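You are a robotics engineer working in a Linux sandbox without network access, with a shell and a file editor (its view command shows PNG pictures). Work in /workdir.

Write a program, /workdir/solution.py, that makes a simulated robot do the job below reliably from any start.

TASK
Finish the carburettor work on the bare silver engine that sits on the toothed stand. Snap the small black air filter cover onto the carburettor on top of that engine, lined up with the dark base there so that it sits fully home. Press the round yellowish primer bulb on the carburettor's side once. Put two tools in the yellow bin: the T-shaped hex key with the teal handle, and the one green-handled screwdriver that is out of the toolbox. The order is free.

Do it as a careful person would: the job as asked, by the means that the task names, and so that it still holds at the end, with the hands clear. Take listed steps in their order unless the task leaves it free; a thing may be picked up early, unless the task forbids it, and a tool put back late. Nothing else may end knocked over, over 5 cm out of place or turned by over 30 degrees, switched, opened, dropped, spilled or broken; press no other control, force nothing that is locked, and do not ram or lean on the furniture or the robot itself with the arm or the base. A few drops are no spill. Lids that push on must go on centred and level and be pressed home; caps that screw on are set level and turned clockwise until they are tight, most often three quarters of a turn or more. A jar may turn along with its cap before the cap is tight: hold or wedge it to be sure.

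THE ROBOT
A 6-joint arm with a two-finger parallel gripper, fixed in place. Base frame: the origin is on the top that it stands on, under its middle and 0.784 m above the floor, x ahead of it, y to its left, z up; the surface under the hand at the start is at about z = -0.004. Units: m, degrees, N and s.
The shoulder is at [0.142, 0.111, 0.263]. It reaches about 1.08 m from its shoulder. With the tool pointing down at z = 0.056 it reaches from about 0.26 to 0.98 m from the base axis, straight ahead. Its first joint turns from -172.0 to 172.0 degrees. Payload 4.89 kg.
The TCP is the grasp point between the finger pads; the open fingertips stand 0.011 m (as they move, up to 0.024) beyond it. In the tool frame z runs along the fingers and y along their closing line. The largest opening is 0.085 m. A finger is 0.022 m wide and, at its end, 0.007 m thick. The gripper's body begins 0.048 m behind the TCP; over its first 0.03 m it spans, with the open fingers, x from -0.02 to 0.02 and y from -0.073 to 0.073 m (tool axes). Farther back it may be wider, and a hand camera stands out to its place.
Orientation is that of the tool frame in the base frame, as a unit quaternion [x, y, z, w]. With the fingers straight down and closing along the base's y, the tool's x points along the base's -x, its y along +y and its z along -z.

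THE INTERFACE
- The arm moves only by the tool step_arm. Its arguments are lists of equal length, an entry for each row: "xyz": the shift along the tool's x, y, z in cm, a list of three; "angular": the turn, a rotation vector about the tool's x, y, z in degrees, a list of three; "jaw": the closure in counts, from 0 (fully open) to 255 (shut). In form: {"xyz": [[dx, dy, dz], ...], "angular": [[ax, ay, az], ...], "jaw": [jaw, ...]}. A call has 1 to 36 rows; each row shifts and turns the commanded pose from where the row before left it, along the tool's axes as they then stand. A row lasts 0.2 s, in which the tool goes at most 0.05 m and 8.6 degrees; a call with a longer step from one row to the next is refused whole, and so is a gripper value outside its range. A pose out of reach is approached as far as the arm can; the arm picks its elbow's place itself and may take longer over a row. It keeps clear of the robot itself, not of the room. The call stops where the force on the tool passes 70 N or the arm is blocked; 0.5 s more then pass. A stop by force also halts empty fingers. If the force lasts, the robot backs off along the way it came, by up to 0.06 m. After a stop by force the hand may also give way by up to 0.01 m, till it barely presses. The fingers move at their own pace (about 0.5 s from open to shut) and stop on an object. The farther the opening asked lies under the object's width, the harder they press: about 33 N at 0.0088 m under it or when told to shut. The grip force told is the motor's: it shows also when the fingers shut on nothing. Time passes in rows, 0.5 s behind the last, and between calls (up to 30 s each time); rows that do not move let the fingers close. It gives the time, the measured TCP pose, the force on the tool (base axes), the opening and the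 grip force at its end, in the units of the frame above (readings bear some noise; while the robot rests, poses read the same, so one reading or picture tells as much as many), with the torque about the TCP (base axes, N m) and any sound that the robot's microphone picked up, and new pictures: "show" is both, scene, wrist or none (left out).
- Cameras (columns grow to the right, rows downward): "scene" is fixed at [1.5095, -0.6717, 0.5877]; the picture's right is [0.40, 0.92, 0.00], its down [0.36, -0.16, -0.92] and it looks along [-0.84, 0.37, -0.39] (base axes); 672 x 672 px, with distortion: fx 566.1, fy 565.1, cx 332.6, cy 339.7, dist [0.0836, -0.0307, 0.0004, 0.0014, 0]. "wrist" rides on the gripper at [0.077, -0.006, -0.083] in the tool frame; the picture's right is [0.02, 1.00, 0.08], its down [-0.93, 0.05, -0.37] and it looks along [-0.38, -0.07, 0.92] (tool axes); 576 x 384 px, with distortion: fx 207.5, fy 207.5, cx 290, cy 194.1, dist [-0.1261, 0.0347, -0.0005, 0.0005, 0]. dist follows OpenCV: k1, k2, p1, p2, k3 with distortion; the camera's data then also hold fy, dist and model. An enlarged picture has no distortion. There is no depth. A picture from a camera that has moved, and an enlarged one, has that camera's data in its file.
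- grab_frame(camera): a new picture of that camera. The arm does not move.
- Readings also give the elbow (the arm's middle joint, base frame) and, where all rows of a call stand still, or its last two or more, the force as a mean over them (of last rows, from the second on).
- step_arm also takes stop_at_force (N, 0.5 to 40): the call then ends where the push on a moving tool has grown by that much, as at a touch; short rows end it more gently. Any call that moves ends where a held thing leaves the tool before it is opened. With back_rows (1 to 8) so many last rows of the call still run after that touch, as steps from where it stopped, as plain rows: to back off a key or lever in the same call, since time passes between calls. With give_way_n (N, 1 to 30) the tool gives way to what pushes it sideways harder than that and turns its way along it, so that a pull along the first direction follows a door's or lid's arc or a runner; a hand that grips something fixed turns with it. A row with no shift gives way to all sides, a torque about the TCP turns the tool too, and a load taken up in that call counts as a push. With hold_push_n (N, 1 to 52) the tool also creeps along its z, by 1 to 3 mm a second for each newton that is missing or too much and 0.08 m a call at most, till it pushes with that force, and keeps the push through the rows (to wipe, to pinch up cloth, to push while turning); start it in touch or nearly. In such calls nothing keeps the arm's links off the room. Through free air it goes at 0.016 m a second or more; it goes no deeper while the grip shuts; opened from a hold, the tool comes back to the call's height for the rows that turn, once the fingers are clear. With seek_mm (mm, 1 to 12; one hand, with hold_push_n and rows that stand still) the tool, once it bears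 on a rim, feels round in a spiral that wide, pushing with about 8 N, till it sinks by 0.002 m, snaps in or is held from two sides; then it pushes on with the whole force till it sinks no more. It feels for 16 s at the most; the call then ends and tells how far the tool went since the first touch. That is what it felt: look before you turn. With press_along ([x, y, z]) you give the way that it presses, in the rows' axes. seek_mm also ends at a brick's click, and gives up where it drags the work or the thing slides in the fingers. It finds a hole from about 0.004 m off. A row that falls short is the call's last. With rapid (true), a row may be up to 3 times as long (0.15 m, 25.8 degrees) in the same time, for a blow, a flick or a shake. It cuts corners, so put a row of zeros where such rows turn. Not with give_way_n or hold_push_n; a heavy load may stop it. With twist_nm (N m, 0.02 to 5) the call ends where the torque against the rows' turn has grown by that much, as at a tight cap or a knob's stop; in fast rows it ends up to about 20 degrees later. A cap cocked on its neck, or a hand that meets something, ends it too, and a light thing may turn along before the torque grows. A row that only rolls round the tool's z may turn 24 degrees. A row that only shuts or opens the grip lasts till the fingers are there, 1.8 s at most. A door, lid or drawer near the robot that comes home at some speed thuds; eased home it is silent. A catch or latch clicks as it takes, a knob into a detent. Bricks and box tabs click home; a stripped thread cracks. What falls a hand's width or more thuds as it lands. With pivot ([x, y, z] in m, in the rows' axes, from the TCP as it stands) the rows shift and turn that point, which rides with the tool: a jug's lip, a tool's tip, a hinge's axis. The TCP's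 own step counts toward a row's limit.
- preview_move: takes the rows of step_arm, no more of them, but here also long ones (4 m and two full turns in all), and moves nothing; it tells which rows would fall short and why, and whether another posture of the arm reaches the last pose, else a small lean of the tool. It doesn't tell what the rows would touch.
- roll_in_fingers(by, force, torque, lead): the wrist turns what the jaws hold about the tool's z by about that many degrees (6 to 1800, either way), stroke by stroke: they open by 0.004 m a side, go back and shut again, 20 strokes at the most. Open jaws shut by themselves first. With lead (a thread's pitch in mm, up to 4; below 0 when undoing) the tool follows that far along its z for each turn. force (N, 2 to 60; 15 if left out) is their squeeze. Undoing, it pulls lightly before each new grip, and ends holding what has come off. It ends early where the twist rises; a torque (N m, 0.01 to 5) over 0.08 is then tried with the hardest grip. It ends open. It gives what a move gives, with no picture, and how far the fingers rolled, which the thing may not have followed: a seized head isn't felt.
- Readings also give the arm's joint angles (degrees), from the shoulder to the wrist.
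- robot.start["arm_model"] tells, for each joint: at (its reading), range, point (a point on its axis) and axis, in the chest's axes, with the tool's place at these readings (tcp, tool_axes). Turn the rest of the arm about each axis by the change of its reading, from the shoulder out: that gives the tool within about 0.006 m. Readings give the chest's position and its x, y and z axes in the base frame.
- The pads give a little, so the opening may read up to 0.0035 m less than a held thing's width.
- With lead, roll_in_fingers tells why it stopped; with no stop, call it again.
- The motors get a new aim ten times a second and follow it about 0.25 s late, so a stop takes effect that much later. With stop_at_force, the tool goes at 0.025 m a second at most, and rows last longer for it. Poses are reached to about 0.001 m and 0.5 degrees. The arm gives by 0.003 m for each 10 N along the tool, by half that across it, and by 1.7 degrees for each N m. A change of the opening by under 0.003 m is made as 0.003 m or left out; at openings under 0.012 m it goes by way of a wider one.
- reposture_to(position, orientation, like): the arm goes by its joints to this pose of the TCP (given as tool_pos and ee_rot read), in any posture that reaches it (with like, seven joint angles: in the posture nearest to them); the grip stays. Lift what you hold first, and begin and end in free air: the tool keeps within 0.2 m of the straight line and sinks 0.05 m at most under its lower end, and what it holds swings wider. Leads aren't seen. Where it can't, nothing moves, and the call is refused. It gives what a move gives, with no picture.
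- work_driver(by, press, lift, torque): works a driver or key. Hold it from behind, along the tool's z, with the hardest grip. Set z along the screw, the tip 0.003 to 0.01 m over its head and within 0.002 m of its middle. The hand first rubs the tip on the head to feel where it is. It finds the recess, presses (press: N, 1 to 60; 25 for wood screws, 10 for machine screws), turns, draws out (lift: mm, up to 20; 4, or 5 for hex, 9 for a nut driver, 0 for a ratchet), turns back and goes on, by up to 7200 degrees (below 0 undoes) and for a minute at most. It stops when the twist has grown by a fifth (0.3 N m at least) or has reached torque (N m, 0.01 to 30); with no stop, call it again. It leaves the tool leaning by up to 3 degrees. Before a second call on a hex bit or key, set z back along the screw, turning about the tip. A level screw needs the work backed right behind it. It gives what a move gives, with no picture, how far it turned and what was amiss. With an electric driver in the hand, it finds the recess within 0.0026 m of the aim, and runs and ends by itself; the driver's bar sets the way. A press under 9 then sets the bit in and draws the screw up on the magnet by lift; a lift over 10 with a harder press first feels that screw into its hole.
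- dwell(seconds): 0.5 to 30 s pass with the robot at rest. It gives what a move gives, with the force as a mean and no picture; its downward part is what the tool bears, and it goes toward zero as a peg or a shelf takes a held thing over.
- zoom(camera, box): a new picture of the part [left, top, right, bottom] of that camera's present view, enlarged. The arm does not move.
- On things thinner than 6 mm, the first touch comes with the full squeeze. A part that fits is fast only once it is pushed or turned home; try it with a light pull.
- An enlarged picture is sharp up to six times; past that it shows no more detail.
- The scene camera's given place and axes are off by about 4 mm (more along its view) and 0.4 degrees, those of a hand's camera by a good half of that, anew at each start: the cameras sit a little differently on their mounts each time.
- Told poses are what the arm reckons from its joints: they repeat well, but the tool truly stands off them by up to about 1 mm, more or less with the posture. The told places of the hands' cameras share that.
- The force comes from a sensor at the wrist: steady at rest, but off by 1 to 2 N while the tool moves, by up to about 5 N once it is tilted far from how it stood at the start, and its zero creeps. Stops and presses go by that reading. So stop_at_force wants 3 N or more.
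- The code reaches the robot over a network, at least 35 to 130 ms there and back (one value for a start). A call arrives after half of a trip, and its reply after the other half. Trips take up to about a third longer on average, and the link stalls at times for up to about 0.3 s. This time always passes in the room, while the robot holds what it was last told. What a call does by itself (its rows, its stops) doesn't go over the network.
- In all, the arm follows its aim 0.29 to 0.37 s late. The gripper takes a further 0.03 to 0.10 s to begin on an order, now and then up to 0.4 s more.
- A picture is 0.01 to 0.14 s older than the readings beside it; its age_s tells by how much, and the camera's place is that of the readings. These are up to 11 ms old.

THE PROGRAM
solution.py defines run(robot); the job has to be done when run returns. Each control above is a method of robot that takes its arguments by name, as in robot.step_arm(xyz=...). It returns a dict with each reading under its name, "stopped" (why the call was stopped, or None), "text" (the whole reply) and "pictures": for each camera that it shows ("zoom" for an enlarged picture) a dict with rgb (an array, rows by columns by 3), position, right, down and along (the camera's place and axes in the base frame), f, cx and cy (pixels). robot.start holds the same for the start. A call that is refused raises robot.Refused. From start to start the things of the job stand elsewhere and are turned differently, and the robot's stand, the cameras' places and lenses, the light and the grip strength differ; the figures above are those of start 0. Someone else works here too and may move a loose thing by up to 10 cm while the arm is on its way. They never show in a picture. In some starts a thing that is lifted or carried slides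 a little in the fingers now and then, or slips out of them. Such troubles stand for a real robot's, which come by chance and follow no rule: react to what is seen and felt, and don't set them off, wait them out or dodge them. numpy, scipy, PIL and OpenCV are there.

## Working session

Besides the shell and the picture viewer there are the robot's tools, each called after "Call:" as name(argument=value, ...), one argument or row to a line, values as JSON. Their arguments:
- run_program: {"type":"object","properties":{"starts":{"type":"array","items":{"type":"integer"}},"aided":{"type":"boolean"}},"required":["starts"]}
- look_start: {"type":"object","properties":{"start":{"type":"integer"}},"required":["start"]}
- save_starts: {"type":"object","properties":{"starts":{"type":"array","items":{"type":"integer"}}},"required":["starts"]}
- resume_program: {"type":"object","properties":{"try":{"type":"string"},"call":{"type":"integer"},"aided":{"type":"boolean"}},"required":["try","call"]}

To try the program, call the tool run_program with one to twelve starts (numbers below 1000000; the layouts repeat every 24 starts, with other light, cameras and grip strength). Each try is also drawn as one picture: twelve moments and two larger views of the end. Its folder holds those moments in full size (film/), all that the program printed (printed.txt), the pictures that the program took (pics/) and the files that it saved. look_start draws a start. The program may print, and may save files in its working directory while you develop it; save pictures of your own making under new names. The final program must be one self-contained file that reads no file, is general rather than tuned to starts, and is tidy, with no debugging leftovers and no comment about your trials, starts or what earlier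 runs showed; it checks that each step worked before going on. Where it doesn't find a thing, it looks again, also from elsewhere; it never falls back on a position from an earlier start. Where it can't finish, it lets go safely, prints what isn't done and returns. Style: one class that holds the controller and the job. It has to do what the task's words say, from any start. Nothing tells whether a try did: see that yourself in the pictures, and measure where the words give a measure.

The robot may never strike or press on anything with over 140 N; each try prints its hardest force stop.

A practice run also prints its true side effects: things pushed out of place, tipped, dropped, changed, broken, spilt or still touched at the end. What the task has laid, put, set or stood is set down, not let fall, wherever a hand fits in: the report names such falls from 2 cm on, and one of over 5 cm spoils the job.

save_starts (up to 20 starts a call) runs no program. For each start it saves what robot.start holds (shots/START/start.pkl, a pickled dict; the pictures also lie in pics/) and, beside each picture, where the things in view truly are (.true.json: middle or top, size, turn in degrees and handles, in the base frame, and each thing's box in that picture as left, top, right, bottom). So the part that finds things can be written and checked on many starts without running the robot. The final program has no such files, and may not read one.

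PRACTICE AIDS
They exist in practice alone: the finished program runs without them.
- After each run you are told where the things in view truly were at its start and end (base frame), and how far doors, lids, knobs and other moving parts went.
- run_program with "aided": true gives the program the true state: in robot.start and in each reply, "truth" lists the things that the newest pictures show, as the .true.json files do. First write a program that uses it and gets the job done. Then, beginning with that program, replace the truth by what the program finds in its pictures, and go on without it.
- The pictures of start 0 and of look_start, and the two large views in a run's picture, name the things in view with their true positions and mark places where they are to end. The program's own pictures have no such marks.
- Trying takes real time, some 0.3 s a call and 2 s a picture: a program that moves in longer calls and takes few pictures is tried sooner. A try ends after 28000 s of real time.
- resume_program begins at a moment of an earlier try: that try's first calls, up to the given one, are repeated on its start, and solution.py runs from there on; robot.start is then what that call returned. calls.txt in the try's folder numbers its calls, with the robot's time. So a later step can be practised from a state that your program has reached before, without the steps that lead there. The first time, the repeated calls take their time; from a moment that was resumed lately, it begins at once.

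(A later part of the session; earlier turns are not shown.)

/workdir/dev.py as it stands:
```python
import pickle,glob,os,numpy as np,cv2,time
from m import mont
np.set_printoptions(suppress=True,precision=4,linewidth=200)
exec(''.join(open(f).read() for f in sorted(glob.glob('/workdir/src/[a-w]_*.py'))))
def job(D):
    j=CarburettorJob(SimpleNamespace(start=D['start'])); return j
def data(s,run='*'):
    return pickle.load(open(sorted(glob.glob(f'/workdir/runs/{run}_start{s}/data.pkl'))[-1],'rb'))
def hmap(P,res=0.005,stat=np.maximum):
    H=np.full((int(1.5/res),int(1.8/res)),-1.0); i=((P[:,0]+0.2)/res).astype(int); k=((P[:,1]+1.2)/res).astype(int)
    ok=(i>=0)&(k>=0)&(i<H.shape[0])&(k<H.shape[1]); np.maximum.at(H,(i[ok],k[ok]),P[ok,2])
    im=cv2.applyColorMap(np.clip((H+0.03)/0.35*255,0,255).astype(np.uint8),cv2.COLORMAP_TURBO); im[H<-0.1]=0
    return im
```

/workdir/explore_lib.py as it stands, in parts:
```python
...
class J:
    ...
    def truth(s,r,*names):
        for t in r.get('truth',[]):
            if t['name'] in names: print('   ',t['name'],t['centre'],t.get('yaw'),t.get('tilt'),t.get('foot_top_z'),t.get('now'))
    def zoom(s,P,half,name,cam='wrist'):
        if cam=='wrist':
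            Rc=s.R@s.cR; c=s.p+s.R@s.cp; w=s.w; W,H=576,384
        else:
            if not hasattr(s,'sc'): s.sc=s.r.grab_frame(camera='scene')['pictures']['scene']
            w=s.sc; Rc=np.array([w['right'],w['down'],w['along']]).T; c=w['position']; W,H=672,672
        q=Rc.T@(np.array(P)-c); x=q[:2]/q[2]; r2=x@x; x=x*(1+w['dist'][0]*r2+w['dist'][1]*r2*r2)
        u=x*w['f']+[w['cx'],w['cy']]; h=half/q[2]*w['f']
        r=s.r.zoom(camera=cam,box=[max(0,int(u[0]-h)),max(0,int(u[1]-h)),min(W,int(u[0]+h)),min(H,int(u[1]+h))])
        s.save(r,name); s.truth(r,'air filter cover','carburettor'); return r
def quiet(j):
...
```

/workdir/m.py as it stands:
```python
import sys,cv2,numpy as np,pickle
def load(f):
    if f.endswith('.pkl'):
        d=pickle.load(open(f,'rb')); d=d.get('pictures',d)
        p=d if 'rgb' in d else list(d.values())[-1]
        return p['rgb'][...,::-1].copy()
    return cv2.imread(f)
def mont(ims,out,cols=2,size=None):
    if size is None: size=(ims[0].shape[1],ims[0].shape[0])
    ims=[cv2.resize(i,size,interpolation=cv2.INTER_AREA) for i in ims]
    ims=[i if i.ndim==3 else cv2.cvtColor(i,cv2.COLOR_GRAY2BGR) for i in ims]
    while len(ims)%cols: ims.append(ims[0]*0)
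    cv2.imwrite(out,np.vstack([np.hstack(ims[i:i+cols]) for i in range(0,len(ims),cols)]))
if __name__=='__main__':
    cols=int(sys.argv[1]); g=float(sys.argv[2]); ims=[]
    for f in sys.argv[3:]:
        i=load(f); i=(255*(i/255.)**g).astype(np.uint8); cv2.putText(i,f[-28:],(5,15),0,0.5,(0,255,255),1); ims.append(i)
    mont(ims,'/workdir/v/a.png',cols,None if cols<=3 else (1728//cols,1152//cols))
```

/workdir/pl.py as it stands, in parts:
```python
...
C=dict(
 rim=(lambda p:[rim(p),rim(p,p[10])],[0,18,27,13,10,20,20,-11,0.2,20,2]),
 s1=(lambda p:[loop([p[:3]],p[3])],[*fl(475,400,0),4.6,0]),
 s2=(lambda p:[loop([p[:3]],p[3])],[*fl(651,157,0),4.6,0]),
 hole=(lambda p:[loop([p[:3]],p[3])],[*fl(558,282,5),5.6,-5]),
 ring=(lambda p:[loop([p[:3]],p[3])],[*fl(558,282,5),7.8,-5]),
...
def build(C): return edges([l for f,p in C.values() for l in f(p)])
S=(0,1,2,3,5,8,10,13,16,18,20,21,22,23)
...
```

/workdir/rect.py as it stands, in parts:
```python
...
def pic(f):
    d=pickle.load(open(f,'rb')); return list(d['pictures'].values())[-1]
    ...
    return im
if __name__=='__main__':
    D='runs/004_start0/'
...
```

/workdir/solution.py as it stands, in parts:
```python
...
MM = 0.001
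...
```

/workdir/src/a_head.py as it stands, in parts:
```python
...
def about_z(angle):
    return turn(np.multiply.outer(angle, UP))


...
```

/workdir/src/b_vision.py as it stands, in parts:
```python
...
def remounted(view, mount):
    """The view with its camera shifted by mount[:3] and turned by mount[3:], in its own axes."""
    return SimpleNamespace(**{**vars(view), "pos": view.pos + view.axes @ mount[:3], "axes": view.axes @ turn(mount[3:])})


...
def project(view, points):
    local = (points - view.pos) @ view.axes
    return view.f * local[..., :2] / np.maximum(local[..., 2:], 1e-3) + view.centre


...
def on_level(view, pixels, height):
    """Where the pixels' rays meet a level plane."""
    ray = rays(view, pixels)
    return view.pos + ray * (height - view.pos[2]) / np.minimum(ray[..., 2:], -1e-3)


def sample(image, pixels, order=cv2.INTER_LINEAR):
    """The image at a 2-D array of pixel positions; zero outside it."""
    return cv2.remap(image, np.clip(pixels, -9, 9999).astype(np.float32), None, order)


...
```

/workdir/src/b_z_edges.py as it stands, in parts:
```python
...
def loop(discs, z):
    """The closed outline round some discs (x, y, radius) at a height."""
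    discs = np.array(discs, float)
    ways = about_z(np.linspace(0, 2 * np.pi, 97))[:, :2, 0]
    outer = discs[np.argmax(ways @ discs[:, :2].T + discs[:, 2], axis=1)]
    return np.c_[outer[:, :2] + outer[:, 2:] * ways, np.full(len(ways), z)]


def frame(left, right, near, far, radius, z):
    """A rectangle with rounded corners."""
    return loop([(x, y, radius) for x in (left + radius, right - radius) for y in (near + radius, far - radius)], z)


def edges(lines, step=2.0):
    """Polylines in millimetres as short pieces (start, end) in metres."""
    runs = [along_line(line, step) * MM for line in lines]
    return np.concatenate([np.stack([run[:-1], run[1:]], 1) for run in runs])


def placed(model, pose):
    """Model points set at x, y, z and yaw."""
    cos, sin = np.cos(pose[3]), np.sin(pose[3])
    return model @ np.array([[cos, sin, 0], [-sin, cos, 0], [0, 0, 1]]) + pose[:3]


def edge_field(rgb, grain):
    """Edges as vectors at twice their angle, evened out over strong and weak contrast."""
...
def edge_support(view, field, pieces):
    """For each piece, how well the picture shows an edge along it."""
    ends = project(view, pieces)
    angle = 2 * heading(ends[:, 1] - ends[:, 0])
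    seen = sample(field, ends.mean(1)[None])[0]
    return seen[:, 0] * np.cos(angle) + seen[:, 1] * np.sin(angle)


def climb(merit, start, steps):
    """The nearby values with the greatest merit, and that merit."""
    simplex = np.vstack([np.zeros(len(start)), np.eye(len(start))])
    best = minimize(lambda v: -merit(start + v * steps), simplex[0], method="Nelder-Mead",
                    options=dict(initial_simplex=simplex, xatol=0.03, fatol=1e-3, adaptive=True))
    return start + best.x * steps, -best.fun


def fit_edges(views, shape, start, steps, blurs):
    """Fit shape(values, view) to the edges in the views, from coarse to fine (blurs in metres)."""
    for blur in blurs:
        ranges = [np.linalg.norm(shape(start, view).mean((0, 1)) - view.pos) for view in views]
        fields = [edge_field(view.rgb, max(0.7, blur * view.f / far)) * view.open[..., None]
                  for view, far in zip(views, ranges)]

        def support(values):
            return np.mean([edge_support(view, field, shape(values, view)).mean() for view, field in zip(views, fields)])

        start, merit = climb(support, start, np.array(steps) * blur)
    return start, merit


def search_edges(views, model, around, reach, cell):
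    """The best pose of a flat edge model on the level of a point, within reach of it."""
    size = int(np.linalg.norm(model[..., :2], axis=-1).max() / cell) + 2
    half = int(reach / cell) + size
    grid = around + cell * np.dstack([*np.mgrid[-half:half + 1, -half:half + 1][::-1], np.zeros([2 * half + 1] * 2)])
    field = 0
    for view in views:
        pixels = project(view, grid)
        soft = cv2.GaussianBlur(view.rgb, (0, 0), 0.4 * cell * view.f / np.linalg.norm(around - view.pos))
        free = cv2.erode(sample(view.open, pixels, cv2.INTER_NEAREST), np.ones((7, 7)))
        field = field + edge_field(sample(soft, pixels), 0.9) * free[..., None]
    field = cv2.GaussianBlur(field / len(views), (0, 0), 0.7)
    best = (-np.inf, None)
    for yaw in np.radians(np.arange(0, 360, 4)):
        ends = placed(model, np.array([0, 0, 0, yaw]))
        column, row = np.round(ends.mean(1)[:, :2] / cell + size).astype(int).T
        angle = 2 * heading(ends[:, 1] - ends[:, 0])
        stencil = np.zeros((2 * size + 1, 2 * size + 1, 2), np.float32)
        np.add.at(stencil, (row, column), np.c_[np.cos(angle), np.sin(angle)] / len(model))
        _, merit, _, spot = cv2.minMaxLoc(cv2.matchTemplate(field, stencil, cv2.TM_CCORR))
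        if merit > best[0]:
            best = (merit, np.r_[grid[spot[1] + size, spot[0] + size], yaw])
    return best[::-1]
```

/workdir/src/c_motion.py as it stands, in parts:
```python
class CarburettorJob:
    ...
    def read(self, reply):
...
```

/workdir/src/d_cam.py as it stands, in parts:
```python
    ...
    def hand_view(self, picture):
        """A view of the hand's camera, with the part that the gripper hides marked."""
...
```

View /workdir/v/a.png

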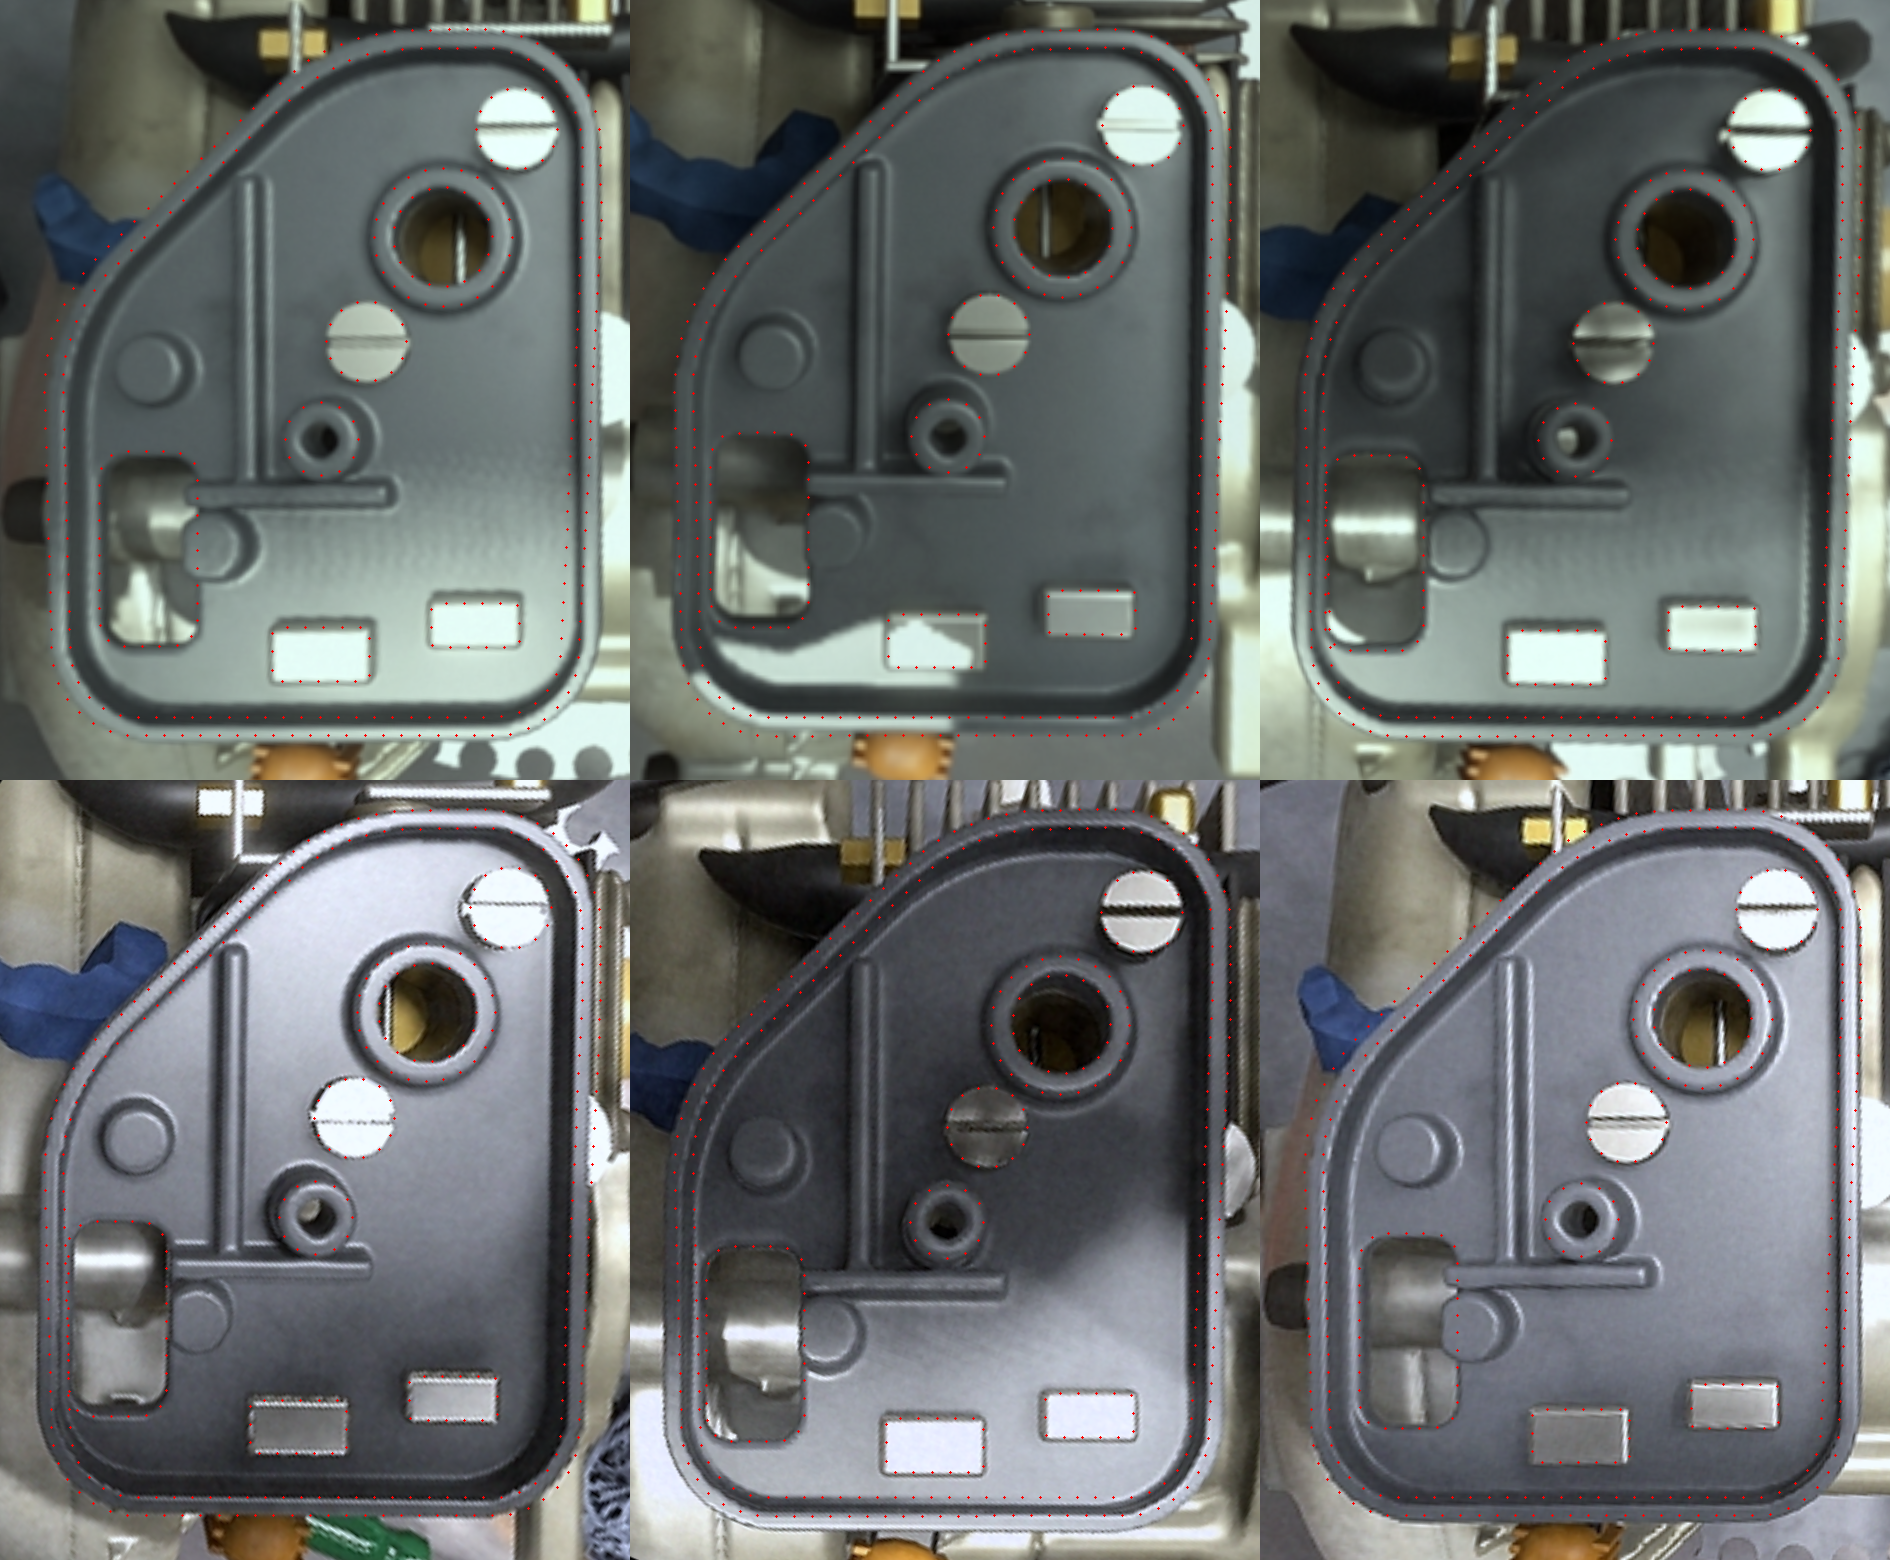

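```bash
cd /workdir && cat > t.py <<'E'
from pl import *
out=pickle.load(open('pl.pkl','rb')); P,poses=pickle.load(open('pl2.pkl','rb'))
K=['s1','s2','hole','w1','w2']
obs=[];cen=[]
for k in K:
    E=edges(C[k][0](P[k]),0.7); c=(E.reshape(-1,3).max(0)+E.reshape(-1,3).min(0))/2; cen.append(c); row=[]
    for o,b in zip(out,poses):
        x,m=fit_edges([o[1]],lambda x,_:placed(E,np.r_[x,b[2:]]),b[:2],[1,1],[0.0008,0.0003])
        row.append(project(o[1],placed(c,np.r_[x,b[2:]])))
    obs.append(row)
obs=np.array(obs).swapaxes(0,1); cen=np.array(cen)
def res(x,rep=False):
    c=x[:15].reshape(5,3); y=x[15:].reshape(-1,10); r=[]
    for i,s in enumerate(S):
        for o,u in zip(out,obs):
            if o[0]!=s: continue
            v=remounted(o[1],y[i,4:]); e=(project(v,placed(c,o[3]+y[i,:4]))-u)*np.linalg.norm(v.pos-o[3][:3])/v.f
            r+=list(e.ravel()/0.0002)
            if rep: print(s,(e.mean(0)*1000).round(2),(e.std(0)*1000).round(2),end=' | ')
        r+=list(y[i]/[.0007,.0007,.0007,.006,.002,.002,.003,.004,.004,.004])
        if rep: print('\n   ',(y[i]*1000).round(1))
    return np.array(r)
x=least_squares(res,np.r_[cen.ravel(),np.zeros(10*len(S))],loss='soft_l1',f_scale=2,x_scale=0.001).x
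res(x,True); print(x[:15].reshape(5,3)*1000); print(x[15:].reshape(-1,10).mean(0)*1000,x[15:].reshape(-1,10).std(0)*1000)
pickle.dump(x,open('pl3.pkl','wb'))
E
time python t.py
```

```text
0 [ 0.02 -0.02] [0.2  0.08] | 0 [-0.01  0.03] [0.09 0.24] | 0 [-0.01  0.02] [0.1  0.07] | 0 [-0.01 -0.02] [0.04 0.11] | 
    [ 0.   0.4 -0.2  3.1 -1.  -1.1 -5.6  6.3  2.   1. ]
1 [ 0.01 -0.  ] [0.2  0.04] | 1 [-0.04  0.01] [0.02 0.06] | 1 [-0.    0.04] [0.08 0.06] | 1 [-0.   -0.05] [0.05 0.08] | 
    [ 0.3  0.7  0.1  9.1 -2.3 -1.1  1.2  2.1  1.9  3.4]
2 [-0.02 -0.01] [0.2  0.08] | 2 [-0.07 -0.07] [0.07 0.03] | 2 [-0.01  0.14] [0.06 0.04] | 2 [ 0.1  -0.06] [0.03 0.09] | 
    [ 0.7 -0.4  0.   0.  -0.4 -0.3  0.9  2.3 -1.  -0.6]
3 [-0.  0.] [0.03 0.03] | 3 [0.05 0.03] [0.06 0.04] | 3 [-0.   -0.08] [0.05 0.03] | 3 [-0.03  0.04] [0.03 0.04] | 
    [ 0.2 -0.1  0.1  0.4  0.9 -1.5  1.2  0.  -0.2  0.2]
5 [-0.02  0.01] [0.07 0.05] | 5 [-0.06 -0.03] [0.06 0.08] | 5 [0.04 0.07] [0.06 0.03] | 5 [ 0.03 -0.05] [0.03 0.03] | 
    [-0.1  0.3  0.2 -5.2 -1.1 -0.9  3.6 -3.3 -4.2 -3.3]
8 [-0.03  0.02] [0.04 0.06] | 8 [ 0.11 -0.09] [0.06 0.04] | 8 [-0.15 -0.04] [0.07 0.03] | 8 [0.07 0.1 ] [0.04 0.02] | 
    [ 0.   1.1  0.1 -5.3 -0.6 -1.6  0.6 -1.6 -4.1 -2.8]
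10 [ 0.01 -0.02] [0.04 0.05] | 10 [0.06 0.05] [0.06 0.05] | 10 [-0.01 -0.08] [0.04 0.04] | 10 [-0.05  0.05] [0.02 0.04] | 
    [ 0.  -0.  -0.1  1.7  2.2  0.4 -1.1  3.7  3.6  1.5]
13 [ 0.01 -0.02] [0.01 0.07] | 13 [-0.01  0.1 ] [0.08 0.04] | 13 [ 0.05 -0.01] [0.07 0.05] | 13 [-0.06 -0.06] [0.05 0.07] | 
    [ 0.   0.3  0.9 -7.4 -2.6 -0.9  4.7  2.2  1.9 -2.5]
16 [-0.01 -0.38] [0.13 0.92] | 16 [-0.03  0.02] [0.07 0.08] | 16 [0.04 0.04] [0.05 0.05] | 16 [-0.01 -0.05] [0.04 0.06] | 
    [ 0.1  0.6 -0.1 -5.2 -1.6 -0.1 -0.3  5.7  0.5 -2.1]
18 [ 0.   -0.01] [0.01 0.04] | 18 [ 0.03 -0.11] [0.05 0.03] | 18 [-0.13  0.06] [0.04 0.04] | 18 [0.09 0.04] [0.06 0.03] | 
    [-0.  -0.6 -0.4 -0.4  0.4 -2.3  2.8  3.7  0.4 -0.3]
20 [-0.01  0.02] [0.04 0.05] | 20 [ 0.02 -0.05] [0.06 0.06] | 20 [-0.04  0.01] [0.05 0.05] | 20 [0.03 0.02] [0.05 0.02] | 
    [-0.5  0.4 -0.2  6.4 -0.  -1.1 -1.7 -2.8 -2.3  2.4]
21 [-0.03  0.03] [0.17 0.06] | 21 [ 0.01 -0.1 ] [0.1  0.03] | 21 [-0.12  0.05] [0.05 0.05] | 21 [0.12 0.03] [0.05 0.1 ] | 
    [-0.2 -0.1  0.   4.2 -2.8 -0.4  0.5 -7.4 -4.3  0.5]
22 [-0.01  0.02] [0.19 0.09] | 22 [ 0.01 -0.06] [0.19 0.1 ] | 22 [-0.4  -0.23] [0.79 0.67] | 22 [0.07 0.03] [0.09 0.11] | 
    [ 0.6  0.3 -0.   0.6  1.  -1.4  1.6 -0.3 -0.  -0. ]
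23 [-0.01 -0.03] [0.18 0.15] | 23 [0.02 0.05] [0.05 0.08] | 23 [-0.01 -0.04] [0.24 0.04] | 23 [-0.06  0.03] [0.15 0.06] | 
    [ 0.  -0.4 -0.3 -1.5 -0.4  2.  -3.5  0.7  1.  -0.4]
[[  4.7614   4.821    0.3074]
 [ 21.7706  28.8395   0.488 ]
 [ 13.185   16.897   -1.5637]
 [ -0.6581 -30.7136  -0.9454]
 [ 16.8296 -27.1856  -0.9941]]
[ 0.0721  0.1636  0.0095  0.0388 -0.5935 -0.7296  0.3518  0.8003 -0.3594 -0.2184] [0.2889 0.4508 0.2996 4.5741 1.402  1.0027 2.6233 3.6015 2.4182 1.8958]
real	0m15.631s
user	0m15.781s
sys	0m1.654s
```

```bash
cd /workdir && cat > t.py <<'E'
from pl import *
out=pickle.load(open('pl.pkl','rb')); x=pickle.load(open('pl3.pkl','rb')); y=x[15:].reshape(-1,10)
V=[remounted(o[1],y[S.index(o[0]),4:]) for o in out]; poses=[o[3]+y[S.index(o[0]),:4] for o in out]
pickle.dump({s:y[i,4:] for i,s in enumerate(S)},open('mounts.pkl','wb'))
def rim(p,i=0): return loop(p[:15].reshape(5,3)-[0,0,i],p[15])
C=dict(
 rim=(lambda p:[rim(p)],[-19.6,-28.6,11.4,19.6,-28.6,11.4,18,27,13,10,20,20,-11,0.2,20,0]),
 rim2=(lambda p:[rim(p,2)],[-19.6,-28.6,11.4,19.6,-28.6,11.4,18,27,13,10,20,20,-11,0.2,20,0]),
 s1=(lambda p:[loop([p[:3]],p[3])],[4.76,4.82,4.5,0.3]),
 s2=(lambda p:[loop([p[:3]],p[3])],[21.8,28.8,4.5,0.4]),
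 hole=(lambda p:[loop([p[:3]],p[3])],[13.2,16.9,5.5,-1.5]),
 ring=(lambda p:[loop([p[:3]],p[3])],[13.2,16.9,7.8,-2]),
 boss=(lambda p:[loop([p[:3]],p[3])],[0.3,-6,4,2]),
 w1=(lambda p:[frame(*p[:4],0.5,p[4])],[-6.2,4.9,-33.8,-27.6,-1]),
 w2=(lambda p:[frame(*p[:4],0.5,p[4])],[11.8,21.8,-29.7,-24.7,-1]),
 w3=(lambda p:[frame(*p[:4],3,p[4])],[-27.4,-16,-30.5,-7.8,-5]),
)
for blur in (0.0005,0.0003):
  F=[edge_field(v.rgb,max(0.7,blur*v.f/np.linalg.norm(v.pos-b[:3]))) for v,b in zip(V,poses)]
  for k,(f,p) in C.items():
    def m(p):
        E=edges(f(p),1.0); return np.mean([edge_support(v,fd,placed(E,b)).mean() for v,fd,b in zip(V,F,poses)])
    p,mm=climb(m,np.array(p,float),0.4); C[k]=(f,p)
    if blur<0.0004: print(k,p.round(2),round(mm,2),f(p)[0].min(0),f(p)[0].max(0))
ims=[]
for o,v,b in zip(out,V,poses):
    if o[0] not in (5,) or np.linalg.norm(v.pos-b[:3])>0.2: continue
    g=np.dstack([*np.meshgrid(np.arange(-315,315)*1.1e-4,-np.arange(-390,390)*1.1e-4),np.zeros((780,630))])
    im=sample(v.rgb,project(v,placed(g,b)))[...,::-1].copy()
    for a in build(C)[:,0]:
        q=(on_level(v,project(v,placed(a,b)),b[2])-b[:3])@about_z(b[3])
        cv2.circle(im,(int(round(315+q[0]/1.1e-4)),int(round(390-q[1]/1.1e-4))),1,(0,0,255),-1)
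    ims.append(im)
mont(ims,'v/a.png',3)
E
time python t.py
```

```text
rim [-18.28 -27.34  12.51  18.58 -27.45  12.48  17.87  26.19  13.51   8.99  18.78  20.27 -10.34  -0.22  19.88   1.22] 0.92 [-30.7899 -39.9253   1.2248] [31.3762 39.7024  1.2248]
rim2 [-17.67 -27.04  13.15  18.3  -27.26  12.86  18.04  26.89  13.08   9.44  18.42  20.96 -10.87  -0.26  19.53   0.99] 1.36 [-28.8238 -38.184    0.9934] [29.1627 37.9656  0.9934]
s1 [4.77 4.82 4.53 0.35] 1.46 [0.242  0.2885 0.3459] [9.3055 9.352  0.3459]
s2 [21.77 28.83  4.56  0.48] 1.38 [17.2164 24.2707  0.4778] [26.328  33.3824  0.4778]
hole [13.18 16.88  5.62 -1.47] 1.58 [ 7.5671 11.2649 -1.4668] [18.7992 22.497  -1.4668]
ring [13.18 16.89  7.9  -2.  ] 1.18 [ 5.2711  8.9838 -1.9993] [21.0806 24.7932 -1.9993]
boss [ 0.22 -6.19  4.04  2.64] 0.97 [ -3.8153 -10.2301   2.6428] [ 4.2632 -2.1517  2.6428]
w1 [ -6.12   4.73 -33.7  -27.69  -1.05] 1.37 [ -6.1166 -33.6987  -1.0525] [  4.7302 -27.6855  -1.0525]
w2 [ 11.93  21.7  -29.67 -24.67  -1.01] 1.55 [ 11.9347 -29.6661  -1.0092] [ 21.7026 -24.6654  -1.0092]
w3 [-27.08 -15.8  -30.69  -7.88  -4.37] 0.93 [-27.0768 -30.6881  -4.3709] [-15.8034  -7.8792  -4.3709]
real	0m25.674s
user	0m25.699s
sys	0m0.180s
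```

```bash
cd /workdir && cat > t.py <<'E'
from dev import *
MT=pickle.load(open('mounts.pkl','rb'))
ims=[]
for s in MT:
    D=data(s); j=job(D); j.mount=MT[s]
    if 'cover' not in D: continue
    p=D['cover'][0]; c=p['truth']['air filter cover']; b=np.r_[c['centre'][:2],c['foot_top_z'][0],np.radians(c['yaw'])]
    v=j.hand_view(p)
    g=np.dstack([*np.meshgrid(np.arange(-190,190)*3e-4,-np.arange(-190,190)*3e-4),np.zeros((380,380))+0.01])
    im=sample(v.rgb,project(v,placed(g,b)))[...,::-1].copy(); im=(255*(im/255)**0.6).astype(np.uint8)
    cv2.putText(im,f"{s} {((v.pos-b[:3])@about_z(b[3])).round(2)}",(5,15),0,0.5,(0,255,255),1); ims.append(im)
from m import load
ims.append(load('runs/008_start0/u.pkl'))
mont(ims,'v/a.png',5)
E
python t.py
```

```text
(no output)
```

View /workdir/v/a.png

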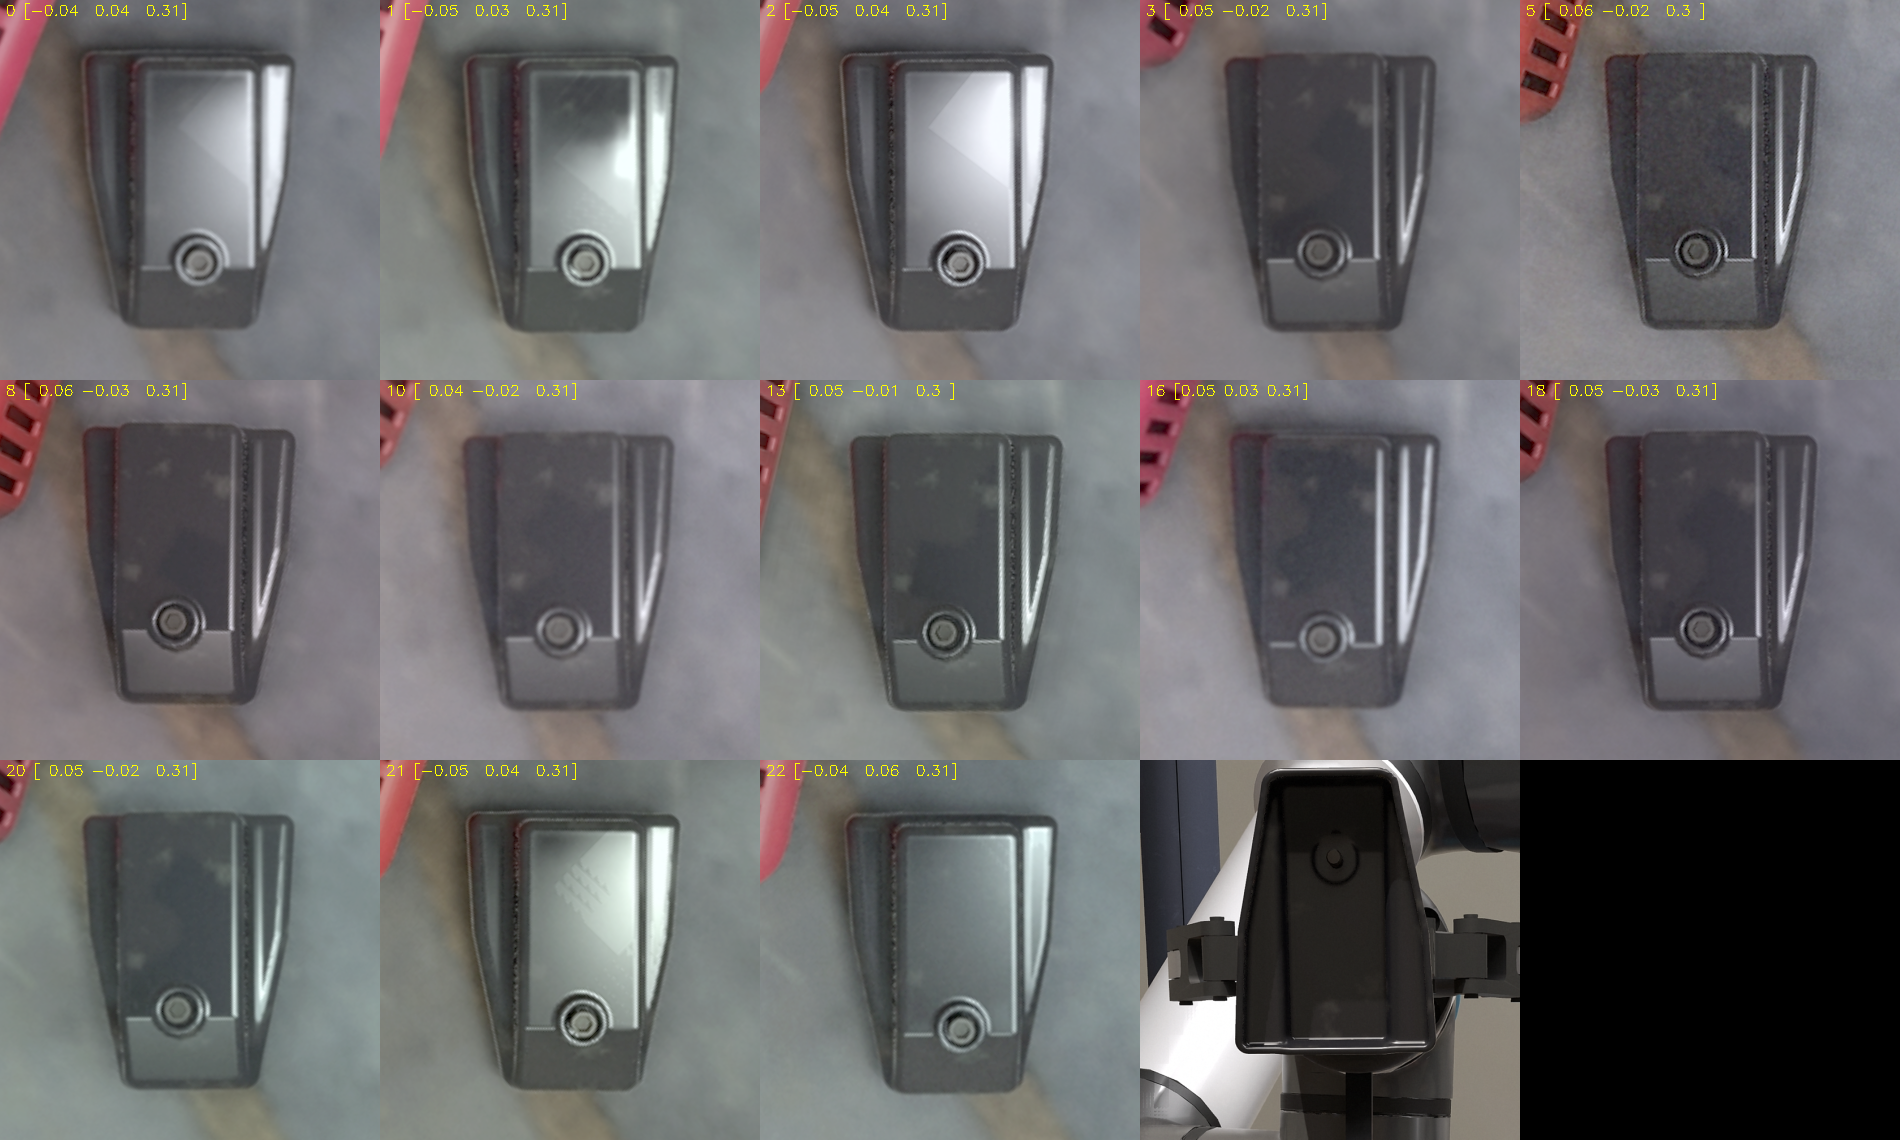

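```bash
cd /workdir && cat > t.py <<'E'
from dev import *
from rect import pic
MT=pickle.load(open('mounts.pkl','rb'))
D=data(0); j=job(D); j.mount=MT[0]
c=D['truth']['air filter cover']; b=np.r_[c['centre'][:2],c['foot_top_z'][0],np.radians(c['yaw'])]
def sym(d): return [(s*x,y,r) for x,y,r in d for s in (1,-1)]
O=sym([(28,37.2,3),(23.5,4,5),(16,-36.2,4)])
M=edges([loop(O,0),loop(O,11),frame(-17,17,-21,38,2,24),loop([(0,-19.3,7.5)],24),loop([(0,-19.3,3.7)],24)])
ims=[]
for k in range(7):
    p=pic(f'runs/004_start0/k{k}.pkl'); v=j.hand_view(p)
    u=project(v,placed(M[:,0],b)); lo=u.min(0)-15; sc=460/((u.max(0)+15-lo).max())
    im=cv2.warpAffine(v.rgb[...,::-1].copy(),np.array([[sc,0,-lo[0]*sc],[0,sc,-lo[1]*sc]]),(460,460),flags=cv2.INTER_CUBIC); im=(255*(im/255)**0.55).astype(np.uint8)
    for a in (u-lo)*sc: cv2.circle(im,tuple(np.round(a).astype(int)),1,(0,0,255),-1)
    cv2.putText(im,f"{((v.pos-b[:3])@about_z(b[3])).round(2)}",(5,15),0,0.5,(0,255,255),1); ims.append(im)
mont(ims,'v/a.png',4)
E
python t.py
```

```text
(no output)
```

View /workdir/v/a.png

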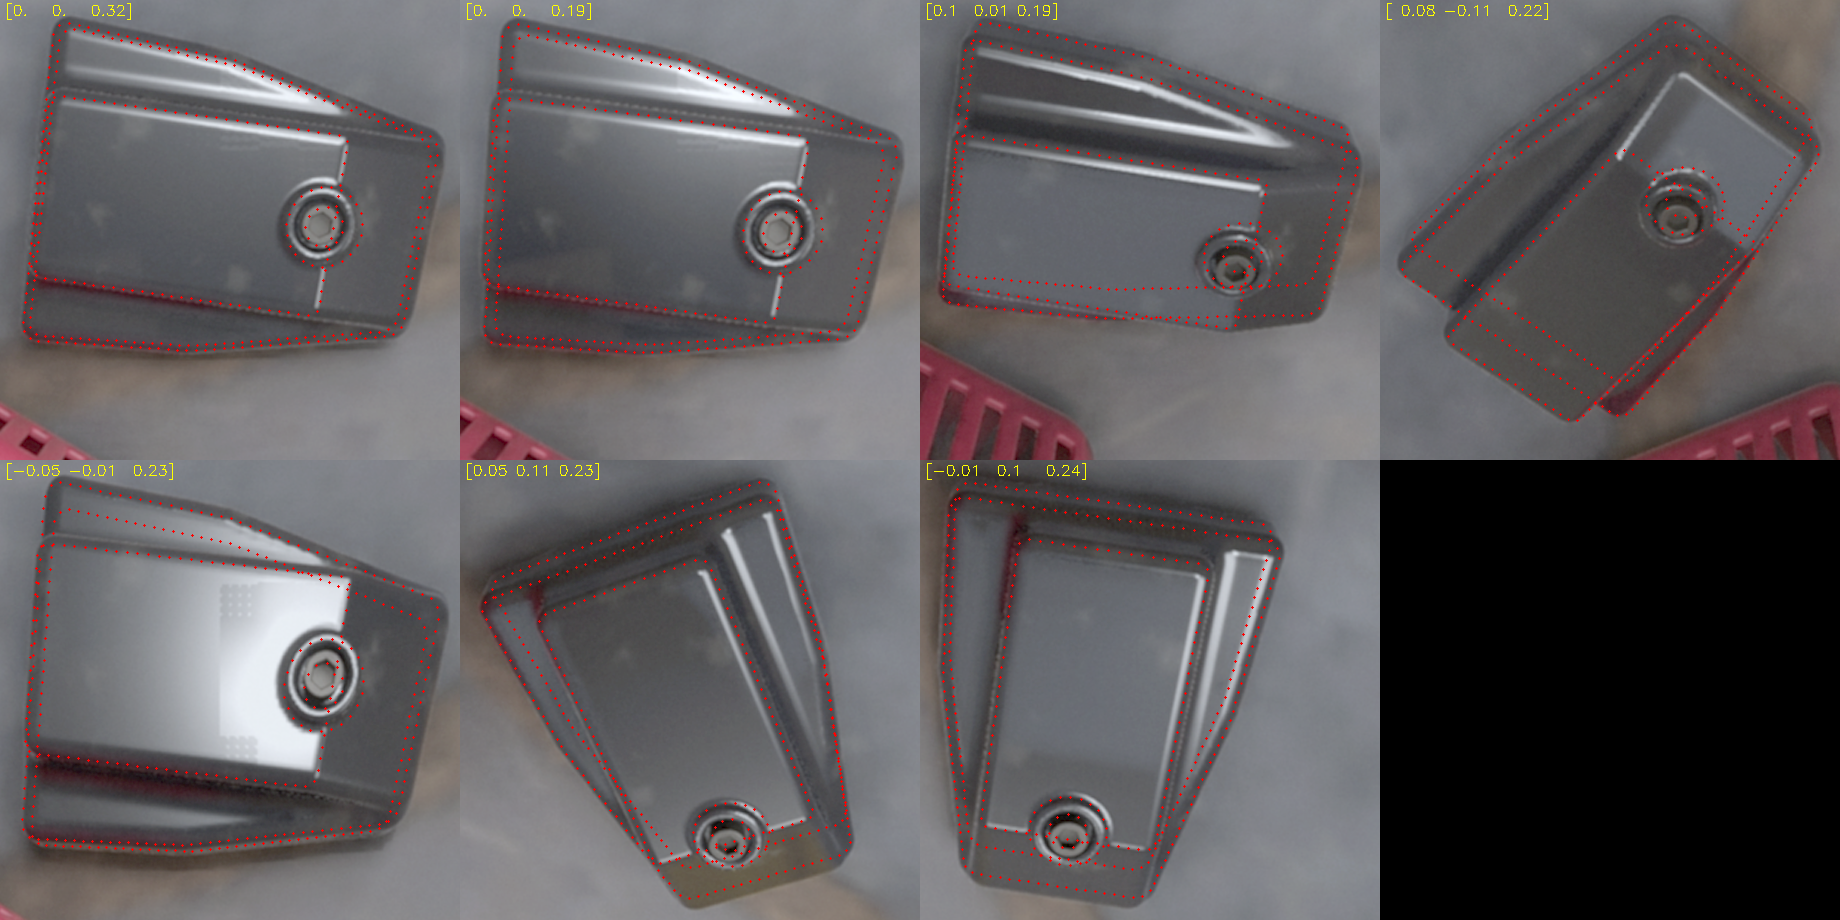

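```bash
cd /workdir && python - <<'E'
s=open('src/b_z_edges.py').read()
a=s.index('def fit_edges'); b=s.index('def search_edges')
s=s[:a]+'''def visible_edges(shape, view, place):
    """A shape's marks and the outline of its convex solids, as the view shows them."""
    seen = [project(view, place(solid * MM)).astype(np.float32) for solid in shape.solids]
    hulls = [cv2.convexHull(corners, returnPoints=False).ravel() for corners in seen]
    pieces = [shape.marks]
    for solid, hull in zip(shape.solids, hulls):
        outline = edges([solid[np.r_[hull, hull[0]]]])
        middles = project(view, place(outline.mean(1))).tolist()
        depth = [[cv2.pointPolygonTest(corners[other], at, True) for at in middles] for corners, other in zip(seen, hulls)]
        pieces.append(outline[np.max(depth, axis=0) < 0.6])
    pieces = np.concatenate(pieces)
    return pieces[sample(view.open, project(view, place(pieces.mean(1)))[None], cv2.INTER_NEAREST)[0] > 0]


def fit_edges(views, shape, place, values, steps, blurs):
    """Fit place(points, values) of a shape to the edges in the views, from coarse to fine (blurs in mm)."""
    merit = 0.0
    for blur in np.multiply(blurs, MM):
        terms = []
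        for view in views:
            pieces = visible_edges(shape, view, lambda points: place(points, values))
            if len(pieces) > 20:
                grain = blur * view.f / np.linalg.norm(place(pieces, values).mean((0, 1)) - view.pos)
                terms.append((view, edge_field(view.rgb, max(0.7, grain)), pieces))
        if not terms:
            return values, 0.0
        values, merit = climb(lambda v: np.hstack([edge_support(view, field, place(pieces, v))
                                                   for view, field, pieces in terms]).mean(), values, np.multiply(steps, blur))
    return values, merit


'''+s[b:]
open('src/b_z_edges.py','w').write(s)
E
cat > cv.py <<'E'
from dev import *
from rect import pic
MT=pickle.load(open('mounts.pkl','rb'))
def sym(d): return [(s*x,y,r) for x,y,r in d for s in (1,-1)]
def cover(p,marks=True):
    O=np.array(sym([(p[0]-3,p[1]-3,3),(p[2]-3,p[3],3),(p[4]-4,-p[1]+4,4)]))
    base=np.vstack([loop(O,0),loop(O,p[5]-2),loop(O-[0,0,2],p[5])])
    blk=np.vstack([frame(-p[6],p[6],-p[1],p[1],3,p[10]),frame(-p[6],p[6],p[7],p[8],3,p[9]-2),frame(2-p[6],p[6]-2,p[7],p[8]-2,1,p[9])])
    return SimpleNamespace(solids=[base,blk],marks=edges([loop([(0,p[11],p[12])],p[13])]) if marks else np.zeros((0,2,3)))
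p0=np.array([31,40.2,28.5,4,20,13,17.5,-21,40,25,15,-18.8,7.5,24])
def views():
  G=[]
  for s in MT:
    D=data(s); j=job(D); j.mount=MT[s]
    if 'cover' not in D: continue
    p=D['cover'][0]; c=p['truth']['air filter cover']; b=np.r_[c['centre'][:2],c['foot_top_z'][0],np.radians(c['yaw'])]
    V=[j.hand_view(p)]
    if s==0: V+=[j.hand_view(pic(f'runs/004_start0/k{k}.pkl')) for k in range(7)]
    G.append((s,V,b))
  return G
def show(v,sh,place,n=460,g=0.55):
    u=project(v,place(visible_edges(sh,v,place)[:,0])); lo=u.min(0)-15; sc=n/((u.max(0)+15-lo).max())
    im=cv2.warpAffine(v.rgb[...,::-1].copy(),np.array([[sc,0,-lo[0]*sc],[0,sc,-lo[1]*sc]]),(n,n),flags=cv2.INTER_CUBIC); im=(255*(im/255)**g).astype(np.uint8)
    for a in (u-lo)*sc: cv2.circle(im,tuple(np.round(a).astype(int)),1,(0,0,255),-1)
    return im
if __name__=='__main__':
  G=views(); p=p0
  for it in range(2):
    T=[];ims=[]
    for s,V,b in G:
        x,m=fit_edges(V,cover(p,False),lambda q,x:placed(q,np.insert(x,2,b[2])),b[[0,1,3]],[1,1,25],[1.2,0.7,0.4]); x=np.insert(x,2,b[2])
        if it: print(s,((x-b)[:3]@about_z(b[3])*1000).round(1),np.degrees(x-b)[3].round(1),round(m,2))
        T+=[(v,edge_field(v.rgb,max(.7,0.0005*v.f/np.linalg.norm(v.pos-x[:3]))),x,3 if s==0 else 1) for v in V]
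    def m(q):
        sh=cover(np.r_[q,p[11:]],False); return np.mean([w*edge_support(v,f,placed(visible_edges(sh,v,lambda a:placed(a,x)),x)).mean() for v,f,x,w in T])
    q,mm=climb(m,p[:11],0.8)
    r,m2=climb(lambda r:np.mean([edge_support(v,f,placed(edges([loop([(0,r[0],r[1])],r[2])],1),x)).mean() for v,f,x,w in T]),p[11:],0.5)
    p=np.r_[q,r]; print(p.round(1),mm,m2)
  mont([show(v,cover(p),lambda a:placed(a,x)) for v,f,x,w in T[:8]],'v/a.png',4)
E
time python cv.py
```

```text
[ 30.8  40.4  28.3   4.6  20.2  13.1  18.  -21.1  39.2  25.4  14.8 -17.8   4.5  26. ] 1.9504890528999392 0.9077024114376778
0 [-0.4 -0.2  0. ] 0.3 1.03
1 [ 0.4 -0.7  0. ] 0.7 1.25
2 [-1.1 -0.7  0. ] 1.4 1.2
3 [ 0.2 -1.7  0. ] 0.3 1.14
5 [-0.5 -0.7  0. ] 0.5 1.13
8 [-1.3  0.5  0. ] -1.0 1.08
10 [-1.1 -1.1  0. ] 1.5 1.14
13 [ 1.  -0.8  0. ] 1.3 1.1
16 [0.4 0.2 0. ] 0.8 1.08
18 [-0.2 -1.2  0. ] 1.6 1.13
20 [-1.  -0.9  0. ] 1.2 1.21
21 [ 0.3 -0.4  0. ] 0.2 1.21
22 [-0.2 -0.6  0. ] 0.6 1.36
[ 30.7  40.6  28.2   4.9  20.5  13.2  18.3 -21.2  39.3  25.4  14.3 -18.1   4.8  26.6] 2.0837527161950433 0.8927219217016704
real	0m37.703s
user	0m37.764s
sys	0m0.136s
```

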